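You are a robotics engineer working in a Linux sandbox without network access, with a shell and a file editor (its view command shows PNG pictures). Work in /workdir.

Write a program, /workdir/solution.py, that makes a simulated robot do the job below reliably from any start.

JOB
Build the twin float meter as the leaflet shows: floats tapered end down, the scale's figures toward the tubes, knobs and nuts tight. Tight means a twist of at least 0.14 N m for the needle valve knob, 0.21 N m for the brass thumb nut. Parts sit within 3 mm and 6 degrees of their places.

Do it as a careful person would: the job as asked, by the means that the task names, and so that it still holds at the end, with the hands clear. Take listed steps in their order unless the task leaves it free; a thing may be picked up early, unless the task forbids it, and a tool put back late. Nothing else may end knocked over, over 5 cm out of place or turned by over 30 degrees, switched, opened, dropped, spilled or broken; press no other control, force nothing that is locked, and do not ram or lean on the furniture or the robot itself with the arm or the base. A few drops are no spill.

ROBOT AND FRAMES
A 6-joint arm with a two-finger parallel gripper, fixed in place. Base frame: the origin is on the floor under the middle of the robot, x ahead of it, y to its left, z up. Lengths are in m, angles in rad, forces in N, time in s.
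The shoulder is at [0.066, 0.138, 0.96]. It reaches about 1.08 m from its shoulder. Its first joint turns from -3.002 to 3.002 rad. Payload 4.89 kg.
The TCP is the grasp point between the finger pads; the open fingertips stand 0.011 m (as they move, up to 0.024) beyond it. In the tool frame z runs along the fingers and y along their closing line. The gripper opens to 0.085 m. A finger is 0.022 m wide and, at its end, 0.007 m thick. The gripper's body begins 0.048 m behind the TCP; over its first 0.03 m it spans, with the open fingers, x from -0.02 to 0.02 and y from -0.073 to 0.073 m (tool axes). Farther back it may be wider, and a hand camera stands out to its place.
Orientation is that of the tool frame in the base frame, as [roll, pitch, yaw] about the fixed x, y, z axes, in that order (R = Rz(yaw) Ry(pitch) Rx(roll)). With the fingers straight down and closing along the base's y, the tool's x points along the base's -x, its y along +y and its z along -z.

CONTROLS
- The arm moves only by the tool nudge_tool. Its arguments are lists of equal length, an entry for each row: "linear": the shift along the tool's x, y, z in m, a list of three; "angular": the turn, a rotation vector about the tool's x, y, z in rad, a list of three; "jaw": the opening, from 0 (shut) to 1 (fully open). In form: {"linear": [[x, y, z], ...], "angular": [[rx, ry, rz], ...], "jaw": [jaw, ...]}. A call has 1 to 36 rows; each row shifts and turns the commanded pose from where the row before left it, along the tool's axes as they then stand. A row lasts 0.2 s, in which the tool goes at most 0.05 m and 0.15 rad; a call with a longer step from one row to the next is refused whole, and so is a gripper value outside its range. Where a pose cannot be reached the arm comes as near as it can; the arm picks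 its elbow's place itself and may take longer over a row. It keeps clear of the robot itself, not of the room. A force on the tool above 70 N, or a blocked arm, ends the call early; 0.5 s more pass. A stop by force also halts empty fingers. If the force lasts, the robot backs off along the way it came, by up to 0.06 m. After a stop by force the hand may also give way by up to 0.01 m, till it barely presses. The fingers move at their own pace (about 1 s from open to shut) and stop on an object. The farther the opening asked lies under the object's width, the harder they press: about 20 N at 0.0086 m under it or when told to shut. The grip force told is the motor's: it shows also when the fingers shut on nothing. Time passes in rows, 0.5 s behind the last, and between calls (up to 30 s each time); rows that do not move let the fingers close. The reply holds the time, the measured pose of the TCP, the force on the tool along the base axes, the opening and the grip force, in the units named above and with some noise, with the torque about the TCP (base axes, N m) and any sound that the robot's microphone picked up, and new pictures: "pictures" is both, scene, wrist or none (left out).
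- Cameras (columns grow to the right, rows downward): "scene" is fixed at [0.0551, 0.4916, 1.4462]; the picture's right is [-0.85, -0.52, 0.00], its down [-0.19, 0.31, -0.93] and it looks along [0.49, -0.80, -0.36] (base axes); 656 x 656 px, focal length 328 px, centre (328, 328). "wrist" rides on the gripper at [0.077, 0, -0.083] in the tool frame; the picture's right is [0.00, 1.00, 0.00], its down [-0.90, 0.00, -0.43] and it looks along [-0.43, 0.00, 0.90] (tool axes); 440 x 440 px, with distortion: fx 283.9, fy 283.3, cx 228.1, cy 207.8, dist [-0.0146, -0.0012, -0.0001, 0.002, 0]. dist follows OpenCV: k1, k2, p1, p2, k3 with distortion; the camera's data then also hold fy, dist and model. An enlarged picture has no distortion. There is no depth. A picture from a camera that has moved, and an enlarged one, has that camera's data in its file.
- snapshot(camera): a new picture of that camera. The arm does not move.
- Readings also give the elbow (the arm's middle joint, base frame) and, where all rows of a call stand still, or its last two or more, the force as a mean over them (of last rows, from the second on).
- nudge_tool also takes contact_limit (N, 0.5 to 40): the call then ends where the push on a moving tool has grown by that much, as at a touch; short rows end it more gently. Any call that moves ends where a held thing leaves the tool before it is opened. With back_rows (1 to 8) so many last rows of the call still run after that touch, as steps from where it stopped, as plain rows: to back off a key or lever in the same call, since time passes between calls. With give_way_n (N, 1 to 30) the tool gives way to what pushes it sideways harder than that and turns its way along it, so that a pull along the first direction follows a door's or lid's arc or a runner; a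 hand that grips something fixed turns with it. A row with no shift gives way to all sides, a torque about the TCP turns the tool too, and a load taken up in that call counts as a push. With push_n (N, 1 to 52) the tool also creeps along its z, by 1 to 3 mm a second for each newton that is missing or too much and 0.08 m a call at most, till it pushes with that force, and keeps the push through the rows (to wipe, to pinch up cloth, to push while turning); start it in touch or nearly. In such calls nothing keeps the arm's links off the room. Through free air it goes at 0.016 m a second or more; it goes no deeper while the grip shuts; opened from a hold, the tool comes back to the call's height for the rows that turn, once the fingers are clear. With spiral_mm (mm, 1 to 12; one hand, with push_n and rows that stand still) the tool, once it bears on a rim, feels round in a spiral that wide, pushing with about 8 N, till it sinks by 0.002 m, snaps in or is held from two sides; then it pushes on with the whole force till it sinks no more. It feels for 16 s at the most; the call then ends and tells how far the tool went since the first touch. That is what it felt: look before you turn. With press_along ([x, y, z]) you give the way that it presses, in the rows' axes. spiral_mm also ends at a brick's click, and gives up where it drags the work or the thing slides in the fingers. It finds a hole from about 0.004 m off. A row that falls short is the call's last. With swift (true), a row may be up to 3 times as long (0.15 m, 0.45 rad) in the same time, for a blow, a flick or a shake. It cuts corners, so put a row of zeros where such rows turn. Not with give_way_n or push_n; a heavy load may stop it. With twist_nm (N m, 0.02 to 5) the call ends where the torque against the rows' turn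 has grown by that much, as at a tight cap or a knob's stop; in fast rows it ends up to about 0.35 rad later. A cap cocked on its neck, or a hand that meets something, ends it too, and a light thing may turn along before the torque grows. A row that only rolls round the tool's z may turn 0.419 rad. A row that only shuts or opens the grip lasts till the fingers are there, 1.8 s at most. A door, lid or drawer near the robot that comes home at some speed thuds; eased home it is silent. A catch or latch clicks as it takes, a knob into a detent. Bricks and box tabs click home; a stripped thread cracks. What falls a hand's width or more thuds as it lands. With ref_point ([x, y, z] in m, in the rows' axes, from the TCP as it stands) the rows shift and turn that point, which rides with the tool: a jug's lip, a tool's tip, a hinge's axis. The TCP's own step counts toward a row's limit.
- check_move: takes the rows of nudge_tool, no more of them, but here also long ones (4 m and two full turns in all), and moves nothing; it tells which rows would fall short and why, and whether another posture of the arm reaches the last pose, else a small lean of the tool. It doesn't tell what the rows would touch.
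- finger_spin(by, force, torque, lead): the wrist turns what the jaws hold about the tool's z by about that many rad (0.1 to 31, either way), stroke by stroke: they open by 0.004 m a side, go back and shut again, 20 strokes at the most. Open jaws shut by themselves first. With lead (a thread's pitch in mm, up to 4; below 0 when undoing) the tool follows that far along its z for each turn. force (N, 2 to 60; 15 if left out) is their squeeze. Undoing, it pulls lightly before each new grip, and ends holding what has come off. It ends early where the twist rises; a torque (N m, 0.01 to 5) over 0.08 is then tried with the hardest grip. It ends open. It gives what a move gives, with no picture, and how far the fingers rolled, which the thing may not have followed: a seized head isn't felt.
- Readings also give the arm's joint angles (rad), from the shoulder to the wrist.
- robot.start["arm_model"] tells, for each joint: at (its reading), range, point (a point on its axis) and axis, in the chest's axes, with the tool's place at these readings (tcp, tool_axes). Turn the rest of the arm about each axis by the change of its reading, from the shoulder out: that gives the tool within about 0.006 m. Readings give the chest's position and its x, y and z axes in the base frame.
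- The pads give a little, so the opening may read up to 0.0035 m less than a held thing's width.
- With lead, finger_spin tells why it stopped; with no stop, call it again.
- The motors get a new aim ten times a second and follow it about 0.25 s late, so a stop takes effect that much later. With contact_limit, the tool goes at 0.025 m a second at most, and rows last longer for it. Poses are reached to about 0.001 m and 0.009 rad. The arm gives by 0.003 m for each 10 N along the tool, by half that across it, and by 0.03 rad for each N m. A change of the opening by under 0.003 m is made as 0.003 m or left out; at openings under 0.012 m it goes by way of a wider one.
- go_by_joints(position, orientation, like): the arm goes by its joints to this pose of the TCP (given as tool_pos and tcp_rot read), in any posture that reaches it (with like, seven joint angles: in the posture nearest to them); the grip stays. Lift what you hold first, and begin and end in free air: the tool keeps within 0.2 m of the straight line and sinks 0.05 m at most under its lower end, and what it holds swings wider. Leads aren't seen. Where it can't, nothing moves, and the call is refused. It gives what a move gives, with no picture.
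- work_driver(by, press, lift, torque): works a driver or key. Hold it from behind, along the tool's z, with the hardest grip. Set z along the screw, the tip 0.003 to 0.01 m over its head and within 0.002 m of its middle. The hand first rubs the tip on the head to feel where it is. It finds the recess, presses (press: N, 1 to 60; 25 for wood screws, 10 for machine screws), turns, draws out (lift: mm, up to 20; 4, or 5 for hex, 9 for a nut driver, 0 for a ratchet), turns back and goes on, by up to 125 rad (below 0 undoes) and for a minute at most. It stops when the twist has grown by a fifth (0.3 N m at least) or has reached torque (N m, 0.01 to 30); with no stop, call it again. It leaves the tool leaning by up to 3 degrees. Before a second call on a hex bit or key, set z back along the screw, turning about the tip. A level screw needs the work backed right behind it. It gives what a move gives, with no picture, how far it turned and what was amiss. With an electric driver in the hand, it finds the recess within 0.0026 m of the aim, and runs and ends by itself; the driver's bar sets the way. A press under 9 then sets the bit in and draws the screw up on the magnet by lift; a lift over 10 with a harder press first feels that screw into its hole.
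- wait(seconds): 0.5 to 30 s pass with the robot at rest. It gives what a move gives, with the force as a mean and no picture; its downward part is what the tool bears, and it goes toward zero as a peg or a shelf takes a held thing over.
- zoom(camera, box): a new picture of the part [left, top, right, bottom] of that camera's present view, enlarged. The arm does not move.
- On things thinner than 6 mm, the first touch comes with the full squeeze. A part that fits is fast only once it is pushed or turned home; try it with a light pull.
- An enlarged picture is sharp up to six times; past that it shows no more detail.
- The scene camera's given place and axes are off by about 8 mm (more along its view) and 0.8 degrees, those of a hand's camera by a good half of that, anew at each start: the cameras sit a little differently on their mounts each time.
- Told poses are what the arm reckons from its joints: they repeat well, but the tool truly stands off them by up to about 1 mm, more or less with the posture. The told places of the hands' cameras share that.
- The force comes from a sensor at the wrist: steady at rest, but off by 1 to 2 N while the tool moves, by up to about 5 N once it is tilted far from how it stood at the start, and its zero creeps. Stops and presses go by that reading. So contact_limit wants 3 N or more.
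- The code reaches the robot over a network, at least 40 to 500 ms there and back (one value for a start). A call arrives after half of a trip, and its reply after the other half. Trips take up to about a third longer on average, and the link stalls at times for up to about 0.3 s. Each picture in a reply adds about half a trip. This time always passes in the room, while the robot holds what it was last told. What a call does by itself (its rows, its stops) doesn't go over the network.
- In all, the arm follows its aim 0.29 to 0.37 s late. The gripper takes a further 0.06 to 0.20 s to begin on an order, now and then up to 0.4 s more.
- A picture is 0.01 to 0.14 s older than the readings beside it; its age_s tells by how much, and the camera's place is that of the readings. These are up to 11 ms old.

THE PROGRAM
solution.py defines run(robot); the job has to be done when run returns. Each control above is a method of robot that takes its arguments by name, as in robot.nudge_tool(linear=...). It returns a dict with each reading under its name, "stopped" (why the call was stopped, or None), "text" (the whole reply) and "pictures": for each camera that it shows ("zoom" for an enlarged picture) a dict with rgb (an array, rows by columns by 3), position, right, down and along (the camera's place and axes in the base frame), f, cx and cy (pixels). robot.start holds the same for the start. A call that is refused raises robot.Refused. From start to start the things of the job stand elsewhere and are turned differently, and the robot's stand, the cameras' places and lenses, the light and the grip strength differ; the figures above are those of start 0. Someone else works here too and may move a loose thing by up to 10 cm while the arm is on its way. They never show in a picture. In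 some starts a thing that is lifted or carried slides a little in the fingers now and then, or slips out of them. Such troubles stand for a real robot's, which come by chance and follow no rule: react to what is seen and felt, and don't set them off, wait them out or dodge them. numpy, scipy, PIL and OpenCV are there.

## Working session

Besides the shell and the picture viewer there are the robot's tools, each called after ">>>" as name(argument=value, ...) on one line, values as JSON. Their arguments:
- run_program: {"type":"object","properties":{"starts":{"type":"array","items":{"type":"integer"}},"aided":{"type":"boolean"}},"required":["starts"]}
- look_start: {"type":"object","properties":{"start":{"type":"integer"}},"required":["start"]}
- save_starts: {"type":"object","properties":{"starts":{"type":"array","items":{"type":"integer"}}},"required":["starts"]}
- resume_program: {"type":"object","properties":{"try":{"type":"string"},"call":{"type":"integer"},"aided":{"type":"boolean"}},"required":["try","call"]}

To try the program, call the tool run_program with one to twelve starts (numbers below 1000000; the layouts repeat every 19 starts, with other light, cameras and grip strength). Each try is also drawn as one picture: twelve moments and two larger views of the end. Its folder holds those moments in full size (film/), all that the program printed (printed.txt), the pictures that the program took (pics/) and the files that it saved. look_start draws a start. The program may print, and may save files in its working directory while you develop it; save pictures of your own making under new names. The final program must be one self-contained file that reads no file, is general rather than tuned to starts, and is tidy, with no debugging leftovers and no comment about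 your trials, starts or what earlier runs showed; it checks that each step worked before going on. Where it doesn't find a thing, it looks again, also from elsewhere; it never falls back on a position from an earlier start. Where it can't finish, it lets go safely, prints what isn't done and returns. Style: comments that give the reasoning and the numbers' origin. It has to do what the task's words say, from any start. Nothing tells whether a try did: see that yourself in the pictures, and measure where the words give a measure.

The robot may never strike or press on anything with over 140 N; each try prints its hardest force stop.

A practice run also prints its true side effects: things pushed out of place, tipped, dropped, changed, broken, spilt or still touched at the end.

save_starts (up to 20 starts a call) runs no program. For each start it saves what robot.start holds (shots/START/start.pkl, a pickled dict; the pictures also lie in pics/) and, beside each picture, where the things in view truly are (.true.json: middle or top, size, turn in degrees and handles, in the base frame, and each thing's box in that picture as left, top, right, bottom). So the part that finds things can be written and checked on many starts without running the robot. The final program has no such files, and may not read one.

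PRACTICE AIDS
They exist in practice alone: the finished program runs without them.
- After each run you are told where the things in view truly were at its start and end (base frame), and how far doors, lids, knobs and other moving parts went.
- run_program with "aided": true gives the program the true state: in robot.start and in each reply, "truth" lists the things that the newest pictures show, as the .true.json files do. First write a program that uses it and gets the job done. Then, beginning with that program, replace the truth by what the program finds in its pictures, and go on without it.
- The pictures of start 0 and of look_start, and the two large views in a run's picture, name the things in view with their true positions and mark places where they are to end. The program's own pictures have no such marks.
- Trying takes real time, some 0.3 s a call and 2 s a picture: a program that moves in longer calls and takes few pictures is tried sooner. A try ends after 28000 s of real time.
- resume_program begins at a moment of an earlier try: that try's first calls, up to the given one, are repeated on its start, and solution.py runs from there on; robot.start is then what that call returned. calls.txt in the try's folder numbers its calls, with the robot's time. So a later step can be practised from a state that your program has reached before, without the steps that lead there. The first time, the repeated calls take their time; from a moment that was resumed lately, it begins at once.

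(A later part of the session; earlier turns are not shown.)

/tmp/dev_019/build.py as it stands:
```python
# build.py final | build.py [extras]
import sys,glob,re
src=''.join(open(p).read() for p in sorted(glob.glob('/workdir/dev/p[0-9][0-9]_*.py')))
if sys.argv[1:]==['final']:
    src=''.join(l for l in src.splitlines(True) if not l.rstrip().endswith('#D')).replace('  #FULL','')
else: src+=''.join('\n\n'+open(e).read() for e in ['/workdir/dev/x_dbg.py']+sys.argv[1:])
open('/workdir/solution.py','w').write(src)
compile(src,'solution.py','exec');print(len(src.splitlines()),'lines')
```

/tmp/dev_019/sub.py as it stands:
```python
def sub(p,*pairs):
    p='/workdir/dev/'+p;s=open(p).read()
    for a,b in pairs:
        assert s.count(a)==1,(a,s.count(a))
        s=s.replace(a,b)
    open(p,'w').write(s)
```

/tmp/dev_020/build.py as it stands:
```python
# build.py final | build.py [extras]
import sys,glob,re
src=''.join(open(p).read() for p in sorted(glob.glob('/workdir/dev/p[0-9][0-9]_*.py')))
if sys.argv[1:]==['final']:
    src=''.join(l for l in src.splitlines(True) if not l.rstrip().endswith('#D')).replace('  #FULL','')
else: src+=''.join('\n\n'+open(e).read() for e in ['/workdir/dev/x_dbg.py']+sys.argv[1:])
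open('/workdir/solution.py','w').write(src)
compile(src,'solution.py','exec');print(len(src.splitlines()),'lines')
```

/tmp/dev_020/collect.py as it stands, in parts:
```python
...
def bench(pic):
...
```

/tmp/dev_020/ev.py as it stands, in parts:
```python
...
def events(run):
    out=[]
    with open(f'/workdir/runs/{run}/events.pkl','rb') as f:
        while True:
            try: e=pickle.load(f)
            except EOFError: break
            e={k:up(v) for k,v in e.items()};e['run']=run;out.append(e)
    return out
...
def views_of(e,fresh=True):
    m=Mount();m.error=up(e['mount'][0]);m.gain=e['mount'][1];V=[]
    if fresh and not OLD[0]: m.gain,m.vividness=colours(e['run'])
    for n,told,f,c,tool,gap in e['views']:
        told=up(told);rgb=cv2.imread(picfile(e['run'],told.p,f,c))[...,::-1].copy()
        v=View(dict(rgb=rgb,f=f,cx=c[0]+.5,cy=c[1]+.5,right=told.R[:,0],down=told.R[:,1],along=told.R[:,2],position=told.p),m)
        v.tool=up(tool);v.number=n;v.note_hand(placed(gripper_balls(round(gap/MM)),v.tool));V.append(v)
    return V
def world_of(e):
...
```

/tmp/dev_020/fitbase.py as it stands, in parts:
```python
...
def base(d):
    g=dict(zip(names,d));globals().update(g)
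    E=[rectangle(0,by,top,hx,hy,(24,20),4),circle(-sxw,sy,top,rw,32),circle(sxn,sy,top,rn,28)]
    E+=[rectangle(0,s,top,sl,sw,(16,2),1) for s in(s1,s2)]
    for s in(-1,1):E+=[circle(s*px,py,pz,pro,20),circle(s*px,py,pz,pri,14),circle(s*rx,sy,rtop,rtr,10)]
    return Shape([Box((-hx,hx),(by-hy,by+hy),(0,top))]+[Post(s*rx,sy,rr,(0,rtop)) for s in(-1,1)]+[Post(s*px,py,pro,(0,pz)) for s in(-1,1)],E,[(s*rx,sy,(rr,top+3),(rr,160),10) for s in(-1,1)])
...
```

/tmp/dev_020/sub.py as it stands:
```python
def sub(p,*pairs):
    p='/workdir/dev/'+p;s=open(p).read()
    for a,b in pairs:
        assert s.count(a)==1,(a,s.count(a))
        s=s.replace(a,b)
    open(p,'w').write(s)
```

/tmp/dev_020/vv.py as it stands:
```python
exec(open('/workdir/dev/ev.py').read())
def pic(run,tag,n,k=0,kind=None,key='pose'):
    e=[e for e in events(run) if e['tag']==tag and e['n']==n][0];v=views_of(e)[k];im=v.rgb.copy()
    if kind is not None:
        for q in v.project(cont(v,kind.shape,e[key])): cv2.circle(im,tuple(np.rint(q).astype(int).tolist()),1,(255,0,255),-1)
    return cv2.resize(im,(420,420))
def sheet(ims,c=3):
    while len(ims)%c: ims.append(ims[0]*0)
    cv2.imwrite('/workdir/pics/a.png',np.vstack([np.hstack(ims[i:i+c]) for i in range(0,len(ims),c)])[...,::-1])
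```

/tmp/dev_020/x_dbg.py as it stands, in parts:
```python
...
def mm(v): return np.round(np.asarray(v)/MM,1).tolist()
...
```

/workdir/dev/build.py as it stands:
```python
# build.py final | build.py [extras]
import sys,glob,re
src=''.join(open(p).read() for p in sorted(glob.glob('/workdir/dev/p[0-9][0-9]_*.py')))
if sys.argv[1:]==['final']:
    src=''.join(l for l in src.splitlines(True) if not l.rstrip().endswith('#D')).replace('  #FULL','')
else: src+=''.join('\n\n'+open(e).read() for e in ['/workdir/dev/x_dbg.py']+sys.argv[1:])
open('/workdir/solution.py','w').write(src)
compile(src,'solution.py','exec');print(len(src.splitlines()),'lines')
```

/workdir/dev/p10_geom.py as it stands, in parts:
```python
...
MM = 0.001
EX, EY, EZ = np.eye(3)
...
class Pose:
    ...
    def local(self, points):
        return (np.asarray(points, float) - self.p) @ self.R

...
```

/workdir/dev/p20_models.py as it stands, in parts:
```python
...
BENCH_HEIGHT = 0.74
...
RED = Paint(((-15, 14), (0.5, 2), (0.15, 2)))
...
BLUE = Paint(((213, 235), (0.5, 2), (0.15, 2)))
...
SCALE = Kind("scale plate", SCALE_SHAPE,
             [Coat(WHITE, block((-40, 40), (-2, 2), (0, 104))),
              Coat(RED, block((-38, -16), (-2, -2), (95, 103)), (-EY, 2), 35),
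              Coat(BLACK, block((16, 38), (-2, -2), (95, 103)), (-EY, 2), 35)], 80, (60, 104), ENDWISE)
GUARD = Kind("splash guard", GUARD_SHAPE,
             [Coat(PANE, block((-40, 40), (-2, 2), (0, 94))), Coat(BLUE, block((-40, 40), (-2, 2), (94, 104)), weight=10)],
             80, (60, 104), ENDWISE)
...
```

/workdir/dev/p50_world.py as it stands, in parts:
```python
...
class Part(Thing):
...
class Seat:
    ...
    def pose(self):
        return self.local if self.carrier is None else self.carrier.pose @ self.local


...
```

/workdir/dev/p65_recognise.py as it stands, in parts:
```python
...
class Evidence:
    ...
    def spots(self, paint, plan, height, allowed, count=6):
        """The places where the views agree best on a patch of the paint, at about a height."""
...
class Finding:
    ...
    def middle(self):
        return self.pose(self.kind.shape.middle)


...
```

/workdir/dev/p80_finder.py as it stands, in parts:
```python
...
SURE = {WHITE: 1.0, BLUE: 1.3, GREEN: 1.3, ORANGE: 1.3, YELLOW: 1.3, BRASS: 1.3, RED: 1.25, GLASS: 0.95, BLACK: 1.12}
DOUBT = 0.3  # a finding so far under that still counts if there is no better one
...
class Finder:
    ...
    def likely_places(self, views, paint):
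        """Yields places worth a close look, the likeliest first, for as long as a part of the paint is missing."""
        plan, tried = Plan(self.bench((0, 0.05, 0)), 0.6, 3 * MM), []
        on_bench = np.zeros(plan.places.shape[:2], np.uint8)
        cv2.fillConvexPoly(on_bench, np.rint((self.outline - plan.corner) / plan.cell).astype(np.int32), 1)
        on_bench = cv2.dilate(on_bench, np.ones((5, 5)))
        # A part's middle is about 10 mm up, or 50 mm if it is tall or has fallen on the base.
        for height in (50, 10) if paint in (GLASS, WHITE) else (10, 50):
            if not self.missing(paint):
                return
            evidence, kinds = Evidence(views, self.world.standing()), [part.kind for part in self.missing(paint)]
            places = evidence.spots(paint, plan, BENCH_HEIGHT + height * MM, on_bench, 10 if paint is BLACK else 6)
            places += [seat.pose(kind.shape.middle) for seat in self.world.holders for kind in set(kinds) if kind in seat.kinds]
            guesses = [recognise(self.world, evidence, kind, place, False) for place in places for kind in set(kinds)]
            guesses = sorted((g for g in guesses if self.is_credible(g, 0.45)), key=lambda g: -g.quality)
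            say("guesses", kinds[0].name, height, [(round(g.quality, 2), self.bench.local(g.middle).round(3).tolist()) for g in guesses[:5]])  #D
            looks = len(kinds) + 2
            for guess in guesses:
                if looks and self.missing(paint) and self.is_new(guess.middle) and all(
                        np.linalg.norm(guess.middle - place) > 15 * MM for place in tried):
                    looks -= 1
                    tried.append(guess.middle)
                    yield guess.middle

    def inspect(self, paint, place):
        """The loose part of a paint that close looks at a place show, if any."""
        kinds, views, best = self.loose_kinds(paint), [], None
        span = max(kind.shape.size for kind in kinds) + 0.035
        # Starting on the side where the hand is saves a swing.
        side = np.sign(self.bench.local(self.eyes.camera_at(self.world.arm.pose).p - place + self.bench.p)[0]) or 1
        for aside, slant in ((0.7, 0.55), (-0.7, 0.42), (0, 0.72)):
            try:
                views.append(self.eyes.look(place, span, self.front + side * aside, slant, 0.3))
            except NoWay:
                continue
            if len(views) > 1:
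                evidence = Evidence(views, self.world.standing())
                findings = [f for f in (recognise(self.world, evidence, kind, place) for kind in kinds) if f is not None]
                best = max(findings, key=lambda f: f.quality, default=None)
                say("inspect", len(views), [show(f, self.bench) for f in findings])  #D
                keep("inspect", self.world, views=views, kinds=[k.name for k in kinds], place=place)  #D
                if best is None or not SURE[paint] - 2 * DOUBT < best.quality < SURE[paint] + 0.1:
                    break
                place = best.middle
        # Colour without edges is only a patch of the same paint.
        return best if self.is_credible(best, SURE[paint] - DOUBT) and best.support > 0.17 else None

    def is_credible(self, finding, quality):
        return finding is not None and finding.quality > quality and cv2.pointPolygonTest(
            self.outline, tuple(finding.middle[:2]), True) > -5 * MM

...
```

```bash
cd /workdir; cat > /tmp/e.py <<'E'
exec(open('/workdir/dev/sub.py').read())
sub('p80_finder.py',
('''        on_bench = cv2.dilate(on_bench, np.ones((5, 5)))
''','''        # The guard's band may jut out over the edge by half the guard's length.
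        on_bench = cv2.dilate(on_bench, np.ones((35, 35) if paint is BLUE else (5, 5)))
'''),
('''            places += [seat.pose(kind''','''            if SCALE in kinds:
                # Upright it may show no white, but its red mark, which is then about twice as high as its middle.
                places += [place - height * MM * EZ for place in evidence.spots(RED, plan, BENCH_HEIGHT + 2 * height * MM, on_bench, 3)]
            places += [seat.pose(kind'''),
('''    def inspect(self, paint, place):
        """The loose part of a paint that close looks at a place show, if any."""
''','''    def inspect(self, paint, place, again=True):
        """The loose part of a paint that close looks at a place show, if any."""
'''),
('''                if best is None or not SURE[paint] - 2 * DOUBT < best.quality < SURE[paint] + 0.1:
                    break
''','''                if not self.is_credible(best, SURE[paint] - 2 * DOUBT):
                    break
                if again and np.linalg.norm(best.middle - place) > 20 * MM:
                    # The pictures' edges may have cut it off.
                    return self.inspect(paint, best.middle, False)
                if best.quality > SURE[paint] + 0.1:
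                    break
'''))
E
python3 /tmp/e.py; cat > dev/y4.py <<'E'
exec(open('/workdir/dev/vv.py').read())
def say(*a): print('    ',*a,flush=True)
for a in sys.argv[1:]:
    run,n,name=a.split(':');e=[e for e in events(run) if e['tag']=='survey' and (n=='' or e['n']==int(n))][0]
    w=world_of(e);w.attitude=w.base.pose.R;k={'s':SCALE,'g':GUARD}[name];w.parts=[p for p in w.parts if p.kind is not k]+[Part(k)]
    f=Finder.__new__(Finder);f.world=w;f.bench=e['bench'];f.outline=e['outline'];t0=time.time()
    print(a,[mm(f.bench.local(h.pose.p)) for h in w.holders if k in h.kinds]);list(f.likely_places(views_of(e),k.paint));print('    ',round(time.time()-t0,1))
E
export OMP_NUM_THREADS=1; (python3 dev/y4.py 019_start6:647:s 019_start6:1006:g 019_start8:933:g 019_start12:653:g 019_start0::s 019_start0::g 019_start4::s 019_start4::g 019_start6::s 019_start6::g > /tmp/o1 2>&1 &  python3 dev/y4.py 019_start8::s 019_start8::g 019_start10::s 019_start10::g 019_start12::s 019_start12::g 017_start1::s 017_start3::s 017_start5::s 017_start9::s > /tmp/o2 2>&1; wait); cat /tmp/o1 /tmp/o2
```

```text
019_start6:647:s [[244.5, 87.9, 4.0], [250.3, 32.2, 4.0]]
     guesses scale plate 50 [(np.float64(1.28), [0.182, 0.029, 0.056]), (np.float64(1.25), [0.182, 0.029, 0.056]), (np.float64(0.89), [0.182, 0.027, 0.056]), (np.float64(0.81), [0.22, 0.052, 0.034])]
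     guesses scale plate 10 [(np.float64(0.92), [0.182, 0.03, 0.056]), (np.float64(0.87), [0.217, 0.054, 0.035]), (np.float64(0.57), [0.208, 0.038, 0.041])]
     15.1
019_start6:1006:g [[244.5, 87.9, 4.0], [250.3, 32.2, 4.0]]
     guesses splash guard 10 [(np.float64(1.21), [-0.04, -0.228, 0.016])]
     guesses splash guard 50 [(np.float64(1.42), [-0.042, -0.229, 0.004]), (np.float64(0.96), [-0.044, -0.23, 0.014])]
     4.5
019_start8:933:g [[269.9, 44.3, 4.0], [285.5, -9.4, 4.0]]
     guesses splash guard 10 [(np.float64(1.0), [0.285, -0.008, 0.019]), (np.float64(0.73), [0.276, -0.015, 0.054])]
     guesses splash guard 50 [(np.float64(1.0), [0.285, -0.008, 0.019]), (np.float64(0.73), [0.276, -0.015, 0.054])]
     5.6
019_start12:653:g [[233.4, 71.5, 4.0], [240.6, 16.0, 4.0]]
     guesses splash guard 10 [(np.float64(1.06), [0.224, 0.052, 0.018]), (np.float64(0.72), [0.222, 0.112, 0.052]), (np.float64(0.65), [0.218, 0.113, 0.052])]
     guesses splash guard 50 [(np.float64(0.7), [0.214, 0.113, 0.052]), (np.float64(0.67), [0.219, 0.113, 0.052])]
     8.8
019_start0::s [[239.7, 85.0, 4.0], [240.7, 29.1, 4.0]]
     guesses scale plate 50 [(np.float64(1.25), [0.239, 0.086, 0.056]), (np.float64(1.24), [0.239, 0.085, 0.056]), (np.float64(0.62), [-0.285, -0.15, 0.056]), (np.float64(0.6), [-0.142, -0.184, 0.056]), (np.float64(0.47), [-0.296, -0.15, 0.056])]
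     guesses scale plate 10 [(np.float64(1.25), [0.239, 0.086, 0.056]), (np.float64(1.24), [0.239, 0.086, 0.056]), (np.float64(1.2), [0.239, 0.086, 0.056]), (np.float64(0.47), [0.239, 0.062, 0.052])]
     13.5
019_start0::g [[239.7, 85.0, 4.0], [240.7, 29.1, 4.0]]
     guesses splash guard 10 [(np.float64(1.3), [0.24, 0.03, 0.056]), (np.float64(0.97), [0.243, -0.009, 0.055]), (np.float64(0.85), [0.22, -0.08, 0.023]), (np.float64(0.54), [0.209, 0.051, 0.056]), (np.float64(0.53), [0.248, 0.068, 0.048])]
     guesses splash guard 50 [(np.float64(1.49), [0.24, 0.029, 0.056]), (np.float64(1.3), [0.24, 0.03, 0.056]), (np.float64(1.19), [0.241, 0.029, 0.056]), (np.float64(1.12), [0.242, 0.039, 0.056]), (np.float64(0.97), [0.243, -0.009, 0.055])]
     8.7
019_start4::s [[276.6, 15.4, 4.0], [269.3, -40.1, 4.0]]
     guesses scale plate 50 [(np.float64(1.54), [0.277, 0.016, 0.056]), (np.float64(1.5), [0.277, 0.016, 0.056]), (np.float64(1.44), [0.277, 0.016, 0.056]), (np.float64(0.7), [0.277, 0.019, 0.056]), (np.float64(0.63), [0.29, -0.002, 0.05])]
     guesses scale plate 10 [(np.float64(1.5), [0.277, 0.016, 0.056]), (np.float64(1.46), [0.277, 0.016, 0.056]), (np.float64(1.45), [0.277, 0.016, 0.056]), (np.float64(1.44), [0.277, 0.016, 0.056]), (np.float64(1.29), [0.277, 0.017, 0.056])]
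     13.7
019_start4::g [[276.6, 15.4, 4.0], [269.3, -40.1, 4.0]]
     guesses splash guard 10 [(np.float64(1.35), [0.27, -0.039, 0.056]), (np.float64(0.92), [0.291, -0.027, 0.024]), (np.float64(0.82), [0.281, -0.048, 0.021]), (np.float64(0.75), [0.283, -0.049, 0.025]), (np.float64(0.74), [0.263, -0.084, 0.056])]
     guesses splash guard 50 [(np.float64(1.35), [0.27, -0.039, 0.056]), (np.float64(0.93), [0.29, -0.053, 0.035]), (np.float64(0.88), [0.266, -0.039, 0.017]), (np.float64(0.85), [0.281, -0.021, 0.018]), (np.float64(0.84), [0.334, -0.049, 0.019])]
     6.9
019_start6::s [[244.5, 87.9, 4.0], [250.3, 32.2, 4.0]]
     guesses scale plate 50 [(np.float64(1.03), [0.245, 0.089, 0.056]), (np.float64(0.67), [0.536, -0.16, 0.052])]
     guesses scale plate 10 [(np.float64(1.03), [0.245, 0.089, 0.056]), (np.float64(0.9), [-0.237, -0.177, 0.052]), (np.float64(0.85), [0.192, 0.137, 0.024])]
     11.0
019_start6::g [[244.5, 87.9, 4.0], [250.3, 32.2, 4.0]]
     guesses splash guard 10 [(np.float64(1.46), [0.25, 0.033, 0.056]), (np.float64(1.41), [0.25, 0.034, 0.056]), (np.float64(0.89), [0.251, 0.021, 0.011]), (np.float64(0.75), [0.214, 0.004, 0.023]), (np.float64(0.54), [0.241, -0.023, 0.056])]
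     guesses splash guard 50 [(np.float64(1.46), [0.25, 0.033, 0.056]), (np.float64(1.41), [0.25, 0.034, 0.056]), (np.float64(0.87), [0.238, 0.024, 0.019]), (np.float64(0.81), [0.271, 0.008, 0.027]), (np.float64(0.69), [0.254, -0.097, 0.019])]
     9.7
019_start8::s [[269.9, 44.3, 4.0], [285.5, -9.4, 4.0]]
     guesses scale plate 50 [(np.float64(1.41), [0.271, 0.046, 0.056]), (np.float64(0.68), [0.267, 0.05, 0.056])]
     guesses scale plate 10 [(np.float64(1.41), [0.271, 0.046, 0.056]), (np.float64(0.94), [0.27, 0.045, 0.056]), (np.float64(0.68), [0.267, 0.05, 0.056]), (np.float64(0.62), [0.305, 0.065, 0.062])]
     13.3
019_start8::g [[269.9, 44.3, 4.0], [285.5, -9.4, 4.0]]
     guesses splash guard 10 [(np.float64(1.44), [0.286, -0.008, 0.056]), (np.float64(0.5), [0.243, -0.073, 0.056])]
     guesses splash guard 50 [(np.float64(1.44), [0.286, -0.008, 0.056])]
     5.3
019_start10::s [[272.2, 69.4, 4.0], [268.6, 13.5, 4.0]]
     guesses scale plate 50 [(np.float64(1.27), [0.273, 0.071, 0.056]), (np.float64(1.15), [0.273, 0.071, 0.056]), (np.float64(0.86), [0.272, 0.072, 0.056]), (np.float64(0.79), [0.269, 0.08, 0.058]), (np.float64(0.66), [-0.179, -0.194, 0.056])]
     guesses scale plate 10 [(np.float64(1.27), [0.273, 0.071, 0.056]), (np.float64(1.15), [0.273, 0.071, 0.056]), (np.float64(0.88), [0.272, 0.071, 0.056]), (np.float64(0.65), [-0.279, -0.085, 0.04]), (np.float64(0.56), [0.276, 0.084, 0.054])]
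     13.0
019_start10::g [[272.2, 69.4, 4.0], [268.6, 13.5, 4.0]]
     guesses splash guard 10 [(np.float64(1.33), [0.269, 0.015, 0.056]), (np.float64(1.06), [0.276, 0.042, 0.054]), (np.float64(0.84), [0.326, -0.09, 0.035]), (np.float64(0.78), [0.303, -0.045, 0.028]), (np.float64(0.64), [0.264, -0.059, 0.056])]
     guesses splash guard 50 [(np.float64(1.39), [0.269, 0.015, 0.056]), (np.float64(1.36), [0.269, 0.015, 0.056]), (np.float64(1.33), [0.269, 0.015, 0.056]), (np.float64(0.75), [0.311, -0.059, 0.027]), (np.float64(0.69), [0.309, -0.056, 0.022])]
     6.9
019_start12::s [[233.4, 71.5, 4.0], [240.6, 16.0, 4.0]]
     guesses scale plate 50 [(np.float64(1.11), [0.233, 0.073, 0.056]), (np.float64(1.08), [0.233, 0.072, 0.056]), (np.float64(0.87), [0.218, 0.187, 0.048]), (np.float64(0.71), [0.223, 0.092, 0.056]), (np.float64(0.68), [-0.249, -0.036, 0.064])]
     guesses scale plate 10 [(np.float64(1.11), [0.233, 0.073, 0.056]), (np.float64(1.11), [0.233, 0.073, 0.056]), (np.float64(1.08), [0.233, 0.072, 0.056]), (np.float64(0.71), [0.223, 0.092, 0.056]), (np.float64(0.66), [-0.251, -0.051, 0.034])]
     15.0
019_start12::g [[233.4, 71.5, 4.0], [240.6, 16.0, 4.0]]
     guesses splash guard 10 [(np.float64(1.42), [0.241, 0.017, 0.056]), (np.float64(1.08), [0.241, 0.016, 0.056]), (np.float64(1.01), [0.254, -0.033, 0.014]), (np.float64(0.65), [0.327, -0.007, 0.008]), (np.float64(0.6), [0.256, 0.014, 0.062])]
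     guesses splash guard 50 [(np.float64(1.53), [0.241, 0.017, 0.056]), (np.float64(1.42), [0.241, 0.017, 0.056]), (np.float64(1.08), [0.241, 0.016, 0.056]), (np.float64(0.9), [0.255, -0.033, 0.013]), (np.float64(0.68), [0.294, -0.029, 0.056])]
     8.9
017_start1::s [[259.5, 61.8, 4.0], [258.1, 5.9, 4.0]]
     guesses scale plate 50 [(np.float64(1.34), [0.26, 0.063, 0.056]), (np.float64(1.34), [0.26, 0.063, 0.056]), (np.float64(0.96), [0.26, 0.064, 0.056]), (np.float64(0.56), [0.258, 0.052, 0.056])]
     guesses scale plate 10 [(np.float64(1.34), [0.26, 0.063, 0.056]), (np.float64(0.98), [0.259, 0.062, 0.056]), (np.float64(0.97), [0.26, 0.064, 0.056]), (np.float64(0.89), [0.259, 0.06, 0.056]), (np.float64(0.88), [0.262, 0.046, 0.053])]
     14.2
017_start3::s [[251.6, 56.3, 4.0], [252.0, 0.3, 4.0]]
     guesses scale plate 50 [(np.float64(1.36), [0.251, 0.057, 0.056]), (np.float64(0.98), [0.251, 0.058, 0.056]), (np.float64(0.83), [0.257, 0.047, 0.044]), (np.float64(0.62), [0.25, 0.041, 0.049]), (np.float64(0.61), [-0.249, -0.042, 0.056])]
     guesses scale plate 10 [(np.float64(1.36), [0.252, 0.057, 0.056]), (np.float64(1.36), [0.251, 0.057, 0.056]), (np.float64(1.33), [0.252, 0.057, 0.056]), (np.float64(1.32), [0.252, 0.057, 0.056]), (np.float64(1.25), [0.251, 0.057, 0.056])]
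     13.7
017_start5::s [[254.0, 47.7, 4.0], [257.9, -8.2, 4.0]]
     guesses scale plate 50 [(np.float64(1.26), [0.254, 0.049, 0.056]), (np.float64(1.25), [0.254, 0.048, 0.056]), (np.float64(1.16), [0.254, 0.048, 0.056]), (np.float64(0.82), [0.256, 0.053, 0.056]), (np.float64(0.71), [0.258, 0.068, 0.05])]
     guesses scale plate 10 [(np.float64(1.26), [0.254, 0.049, 0.056]), (np.float64(1.25), [0.254, 0.048, 0.056]), (np.float64(1.25), [0.254, 0.048, 0.056]), (np.float64(0.86), [0.252, 0.048, 0.056]), (np.float64(0.85), [0.256, 0.05, 0.056])]
     19.1
017_start9::s [[263.3, 30.2, 4.0], [262.5, -25.8, 4.0]]
     guesses scale plate 50 [(np.float64(1.37), [0.264, 0.031, 0.056]), (np.float64(1.34), [0.264, 0.031, 0.056]), (np.float64(1.32), [0.264, 0.031, 0.056]), (np.float64(1.32), [0.264, 0.031, 0.056]), (np.float64(0.74), [-0.158, 0.013, 0.049])]
     guesses scale plate 10 [(np.float64(1.4), [0.264, 0.031, 0.056]), (np.float64(1.4), [0.264, 0.031, 0.056]), (np.float64(1.38), [0.264, 0.031, 0.056]), (np.float64(1.34), [0.264, 0.031, 0.056]), (np.float64(1.32), [0.264, 0.031, 0.056])]
     19.4
```

```bash
cd /workdir; wc -l dev/p*.py dev/x_*.py dev/build.py; ls runs | tail -15
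```

```text
   263 dev/p10_geom.py
   220 dev/p20_models.py
   248 dev/p30_vision.py
   173 dev/p40_arm.py
   203 dev/p50_world.py
   141 dev/p60_grips.py
   295 dev/p65_recognise.py
    51 dev/p70_eyes.py
   102 dev/p75_fixtures.py
   256 dev/p80_finder.py
   276 dev/p85_hands.py
   140 dev/p88_screwing.py
   152 dev/p90_job.py
    87 dev/x_common.py
    64 dev/x_dbg.py
    41 dev/x_drop.py
     5 dev/x_exam.py
    15 dev/x_exp.py
     4 dev/x_layout.py
    32 dev/x_nut.py
     1 dev/x_set.py
     4 dev/x_short.py
    21 dev/x_state.py
    12 dev/x_undo.py
     8 dev/build.py
  2814 total
017_start10
017_start12
017_start3
017_start4
017_start5
017_start6
017_start8
017_start9
018_start8
019_start0
019_start10
019_start12
019_start4
019_start6
019_start8
```

```bash
cd /workdir; cat dev/p90_job.py
```

```text
# ------------------------------------------------------------------- the job

class Step:
    """A part's place on the base (mm): the height of its foot when it is let go, how far below the
    rim that is, and how much farther it then drops or is screwed down."""

    def __init__(self, kind, x, y, z, depth, drop=0):
        self.kind, self.release, self.depth = kind, at_mm(x, y, z), depth
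        self.end = self.release.shifted(-(THREADS[kind].travel if kind in THREADS else drop * MM) * EZ)


# In the leaflet's order; the wide tube is on the left. The heights were felt out with the parts.
STEPS = ([Step(KNOB, s * PORT_X, PORT_Y, 46.7, 2.6) for s in (-1, 1)]
         + [Step(kind, s * SOCKET_X, TUBE_LINE, *heights)
            for kinds, heights in (((WIDE_BUSH, NARROW_BUSH), (32, 8)), ((WIDE_TUBE, NARROW_TUBE), (40, 10)),
                                   ((WIDE_FLOAT, NARROW_FLOAT), (132, 8, 92)), ((WIDE_STOP, NARROW_STOP), (132, 8)))
            for s, kind in zip((-1, 1), kinds)]
         + [Step(SCALE, 0, BACK_SLOT, 24, 16), Step(GUARD, 0, FRONT_SLOT, 24, 16), Step(HEAD, 0, TUBE_LINE, 152, 32)]
         + [Step(NUT, s * ROD_X, TUBE_LINE, 175.9, 8) for s in (-1, 1)])

TOLERANCE = 3 * MM


class Job:
    ROUNDS = 12  # moves and new attempts for one part

    def __init__(self, robot):
        self.world = World(robot)
        self.world.parts = [Part(step.kind) for step in STEPS]
        self.finder = Finder(self.world)
        self.hands = Hands(self.world, self.finder)
        self.done = 0

    def mount(self, part, pose):
        part.on_base = pose
        self.world.move_base(self.world.base.pose)

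    def glance(self, part, step):
        """Whether the part shows at its end place, from where the hand is."""
        end = self.world.base.pose @ step.end
        view = self.finder.eyes.zoom(end(part.shape.middle), part.shape.size + 0.03)
        keep("check", self.world, views=[view], part=part.name, pose=end)  #D
        pose = self.finder.mounted_pose([view], part, [end])
        return pose is not None and pose.p[2] - end.p[2] < TOLERANCE

    def examine(self, part, step):
        """How far above its end place close looks from two sides show the part; infinite if they don't show it."""
        self.finder.find_base()
        end = self.world.base.pose @ step.end
        way = step.release.p[2] + step.depth * MM - step.end.p[2]
        views = []
        for aside in (0.6, -0.6):
            with contextlib.suppress(NoWay):
                views.append(self.finder.eyes.look(end(part.shape.middle) + way / 2 * EZ, part.shape.size + way + 0.03,
                                                   self.finder.front + aside, 0.8, 0.32))
        keep("examine", self.world, views=views, part=part.name, pose=end)  #D
        pose = self.finder.mounted_pose(views, part, [end.shifted(up * EZ) for up in np.arange(0, way + 3 * MM, 5 * MM)])
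        return np.inf if pose is None else pose.p[2] - end.p[2]

    def locate(self, part, step, last_seen):
        """Finds a part anew, if it can. Lost at its seat, it may have gone in, wholly or part of the way."""
        end = self.world.base.pose @ step.end
        near = last_seen is not None and np.linalg.norm((last_seen - end.p)[:2]) < 0.04
        above = self.examine(part, step) if near else np.inf
        if above < TOLERANCE + (THREADS[part.kind].travel if part.kind in THREADS else 0):
            self.mount(part, step.end)
        elif np.isfinite(above):
            part.pose = self.world.base.pose @ step.end.shifted(above * EZ)
        else:
            self.finder.find(part, last_seen)
        return part.pose is not None

    def finish(self, part, step):
        if part.kind in THREADS:
            self.mount(part, step.release)
            with Screwing(self.hands, part) as screwing:
                screwing.screw_in()
                if part.kind is KNOB:
                    screwing.tighten()
        self.mount(part, step.end)
        if not self.glance(part, step) and self.examine(part, step) > TOLERANCE:
            raise NotSeen("it isn't seen in its place")

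    def fit_part(self, step):
        world, seat = self.world, Seat([step.kind], step.release, self.world.base, step.depth)
        part = min((p for p in world.parts if p.kind is step.kind and p.on_base is None),
                   key=lambda p: np.inf if p.pose is None else np.linalg.norm(p.middle - seat.pose.p))
        last_seen, complaint = None, Trouble("it took too many moves")
        for _ in range(self.ROUNDS):
            if part.pose is None and not self.locate(part, step, last_seen):
                if not isinstance(complaint, NotSeen):
                    raise Trouble("it wasn't found")
                # It was felt to go in and it lies nowhere else, so other parts only hide it.
                return self.mount(part, step.end)
            try:
                if part.on_base is not None or self.hands.advance(part, seat):
                    return self.finish(part, step)
                last_seen = part.middle
            except Trouble as trouble:
                complaint = trouble
                print(f"{part.name}: {complaint}")
                say("TROUBLE", complaint, heard(world.arm))  #D
                part.on_base = None
                last_seen = self.hands.recover(part)
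            part.pose = None
        raise complaint

    def work_on(self, nut, action):
        for attempts_left in (2, 1, 0):
            try:
                with Screwing(self.hands, nut) as screwing:
                    return action(screwing)
            except Trouble as trouble:
                print(f"{nut.name}: {trouble}")
                say("TROUBLE", trouble)  #D
                self.world.arm.rise(STANDOFF)
                if not attempts_left:
                    raise
            finally:  #D
                nut_truth(self)  #D

    def tighten_nuts(self):
        """One nut alone would lever the head up over the nearer tube, so they are drawn down by turns."""
        first, second = (part for part in self.world.parts if part.kind is NUT)
        for nut in (first, second):
            self.work_on(nut, lambda screwing: screwing.wring(0.1))
        for nut in (first, second, first):
            self.work_on(nut, Screwing.tighten)

    def run(self):
        self.finder.find_fixtures()
        report(self)  #D
        for step in STEPS:
            say("=====", step.kind.name)  #D
            self.fit_part(step)
            self.done += 1
        nut_truth(self)  #D
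        self.tighten_nuts()


def run(robot):
    robot = Spy(robot)  #D
    job = Job(robot)
    try:
        job.run()
    except (Trouble, robot.Refused) as trouble:
        print(f"Stopped: {trouble}.")
        print("Not done: " + ", ".join([step.kind.name for step in STEPS[job.done:]] + ["tightening the nuts"]))
    job.world.arm.rise(0.08)
    finale(job)  #D
```

```bash
cd /workdir; cat dev/p88_screwing.py
```

```text
# ------------------------------------------------------------------ screwing

class Thread:
    """How far (mm) a part goes down, in how many turns it is seated, and the twist (N m) that is tight.
    `tips` is a height of the fingertips over the bench at which the pads cover it all the way."""

    def __init__(self, travel, turns, twist, tips):
        self.travel, self.turning, self.twist, self.tips = travel * MM, 2 * np.pi * turns, twist, tips * MM


THREADS = {KNOB: Thread(5.9, 5.9, 0.14, 58), NUT: Thread(7.9, 5.95, 0.21, 171.5)}


class Screwing:
    """Turns a knob or a nut, in strokes as wide as the room beside the rods allows."""
    ROLL = 0.41  # rad a row, just under the arm's limit
    STEP = 0.2  # rad between two readings of the twist, which grows by 0.1 N m in that once a part is seated
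    SIDE_STIFFNESS = 5000  # N/m, of the hand across its axis

    def __init__(self, hands, part):
        self.hands, self.world, self.arm, self.part = hands, hands.world, hands.arm, part
        self.thread, self.width = THREADS[part.kind], part.kind.width
        self.gap = self.width + 8 * MM
        self.low, self.high = self.window()
        self.rest_force, self.rest_twist = np.zeros(3), 0.0

    def stance(self, roll):
        height = self.world.bench_height + self.thread.tips + fingertip(self.width)
        return self.arm.linkage.rolled(np.r_[self.part.pose.p[:2], height], -EZ, roll)

    def window(self):
        """The widest range of the last joint, up to 2.4 rad, in which the hand keeps 3 mm clear."""
        balls = swept_balls(round(self.gap / MM), round(self.width / MM))
        obstacles, rolls = self.world.obstacles(self.part), np.arange(-2.9, 2.91, 0.04)
        runs = [list(run) for clear, run in itertools.groupby(
            rolls, lambda roll: self.world.clearance(self.stance(roll), balls, obstacles) > 3 * MM) if clear]
        runs = [run for run in runs if run[-1] - run[0] > self.STEP]
        if not runs:
            raise NoWay("there is no room to turn it")
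        run = max(runs, key=lambda run: min(run[-1] - run[0], 2.4) - 0.03 * abs(np.mean(run)))
        half = min(run[-1] - run[0], 2.4) / 2
        middle = np.clip(0, run[0] + half, run[-1] - half)
        return middle - half, middle + half

    def __enter__(self):
        """Brings the open fingers down round the part."""
        world, arm, finder = self.world, self.arm, self.hands.finder
        world.travel(self.stance(self.low).shifted(STANDOFF * EZ), self.gap)
        if not finder.check_base():
            finder.find_base()
            world.travel(self.stance(self.low).shifted(STANDOFF * EZ), self.gap)
        say("window", round(self.low, 2), round(self.high, 2))  #D
        self.hands.reach_down(self.stance(self.low))
        self.rest_force, self.rest_twist = arm.force, arm.torque[2]
        arm.set_gap(0)
        return self

    def __exit__(self, *trouble):
        if self.world.held is None:
            self.arm.set_gap(max(self.gap, self.arm.gap + 4 * MM))
            self.arm.rise(STANDOFF)

    def rolling(self, by, gap):
        count = int(abs(by) / self.ROLL) + 1
        return [(STILL, by / count * EZ, gap)] * count

    def regrip(self, back):
        """Rows that open, go back and shut. They also yield to the side force of the last grip:
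        the base is loose, and about 10 N would drag it."""
        side = (self.arm.force - self.rest_force) * [1, 1, 0]
        centring = (np.linalg.norm(side) > 1.5) * 0.6 * side / self.SIDE_STIFFNESS @ self.arm.aim.R
        return ([(STILL, STILL, self.gap), (centring, STILL, self.gap)] + self.rolling(-back, self.gap)
                + [(STILL, STILL, self.gap), (STILL, STILL, 0)])

    def turn_by(self, stroke, count=1):
        """Some strokes in one call, with a new grip wherever the window ends. Gives the twist after them."""
        rows, roll = [], self.arm.linkage.roll(self.arm.aim)
        for k in range(count):
            if roll + stroke > self.high + 0.02:
                rows += [(shift * (k == 0), spin, gap) for shift, spin, gap in self.regrip(roll - self.low)]
                roll = self.low
            rows += self.rolling(stroke, 0) + [(STILL, STILL, 0)] * 2
            roll += stroke
        free = self.arm.send(rows)
        self.part.turning += count * stroke
        say("stroke", round(self.part.turning / 2 / np.pi, 2), "twist", round(self.arm.torque[2] - self.rest_twist, 2), (self.arm.stopped or "")[:70], self.arm.force.round(1), self.arm.torque.round(2), mm(self.arm.gap), self.arm.reply["grip_force"], round(self.arm.linkage.roll(self.arm.pose), 2), mm(self.arm.pose.p - self.part.pose.p), heard(self.arm))  #D
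        if not free:
            raise Trouble(f"a stroke was stopped: {self.arm.stopped}")
        if not self.hands.holds(self.part):
            raise Trouble("it isn't between the fingers")
        return self.arm.torque[2] - self.rest_twist

    def run_down(self, turning):
        """Full strokes up to a total turning. False if the twist rises first."""
        sweep, most = self.high - self.low, 1
        while turning - self.part.turning > self.STEP:
            stroke = min(sweep, turning - self.part.turning)
            if self.turn_by(stroke, min(most, int((turning - self.part.turning) / stroke))) > 0.1:
                return False
            most = self.arm.ROWS // (6 + 2 * len(self.rolling(sweep, 0)))
        return True

    def has_caught(self):
        """A light pull tells whether the thread holds."""
        held = self.arm.aim
        self.arm.line(held.shifted(3 * MM * EZ), 0.001, contact_limit=TOUCH - 1)
        caught = self.arm.pose.p[2] - held.p[2] < 2 * MM
        say("pull", caught, bool(self.arm.stopped), mm(self.arm.pose.p - held.p), self.arm.force.round(1))  #D
        self.arm.line(held, 0.002)
        return caught

    def screw_in(self):
        """Runs the part down to a quarter of a turn short of its seat."""
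        if self.run_down(np.pi) and not self.has_caught():
            self.world.held, self.world.in_hand = self.part, self.arm.pose.inverse() @ self.part.pose
            raise Trouble("its thread didn't catch")
        self.run_down(self.thread.turning - 0.5 * np.pi)  #FULL

    def wring(self, goal):
        """Turns on in steps till the twist reaches a goal, or the pads slip. Gives the highest twist read.

        The arm's own stop by torque isn't used: it comes late and then turns the part back.
        """
        highest, stalled = 0.0, 0
        for _ in range(60):
            twist = self.turn_by(self.STEP)
            stalled = stalled + 1 if 0.1 < highest > twist - 0.015 else 0
            highest = max(highest, twist)
            if highest >= goal or stalled == 6:
                break
        return highest

    def tighten(self):
        """Aims well above the twist that is asked for; a weak grip slips a little before that."""
        twist = self.wring(self.thread.twist + 0.08)
        say("TIGHT", self.part.name, round(twist, 2))  #D
        if twist < self.thread.twist:
            raise Trouble(f"its twist came to {twist:.2f} N m only")
```

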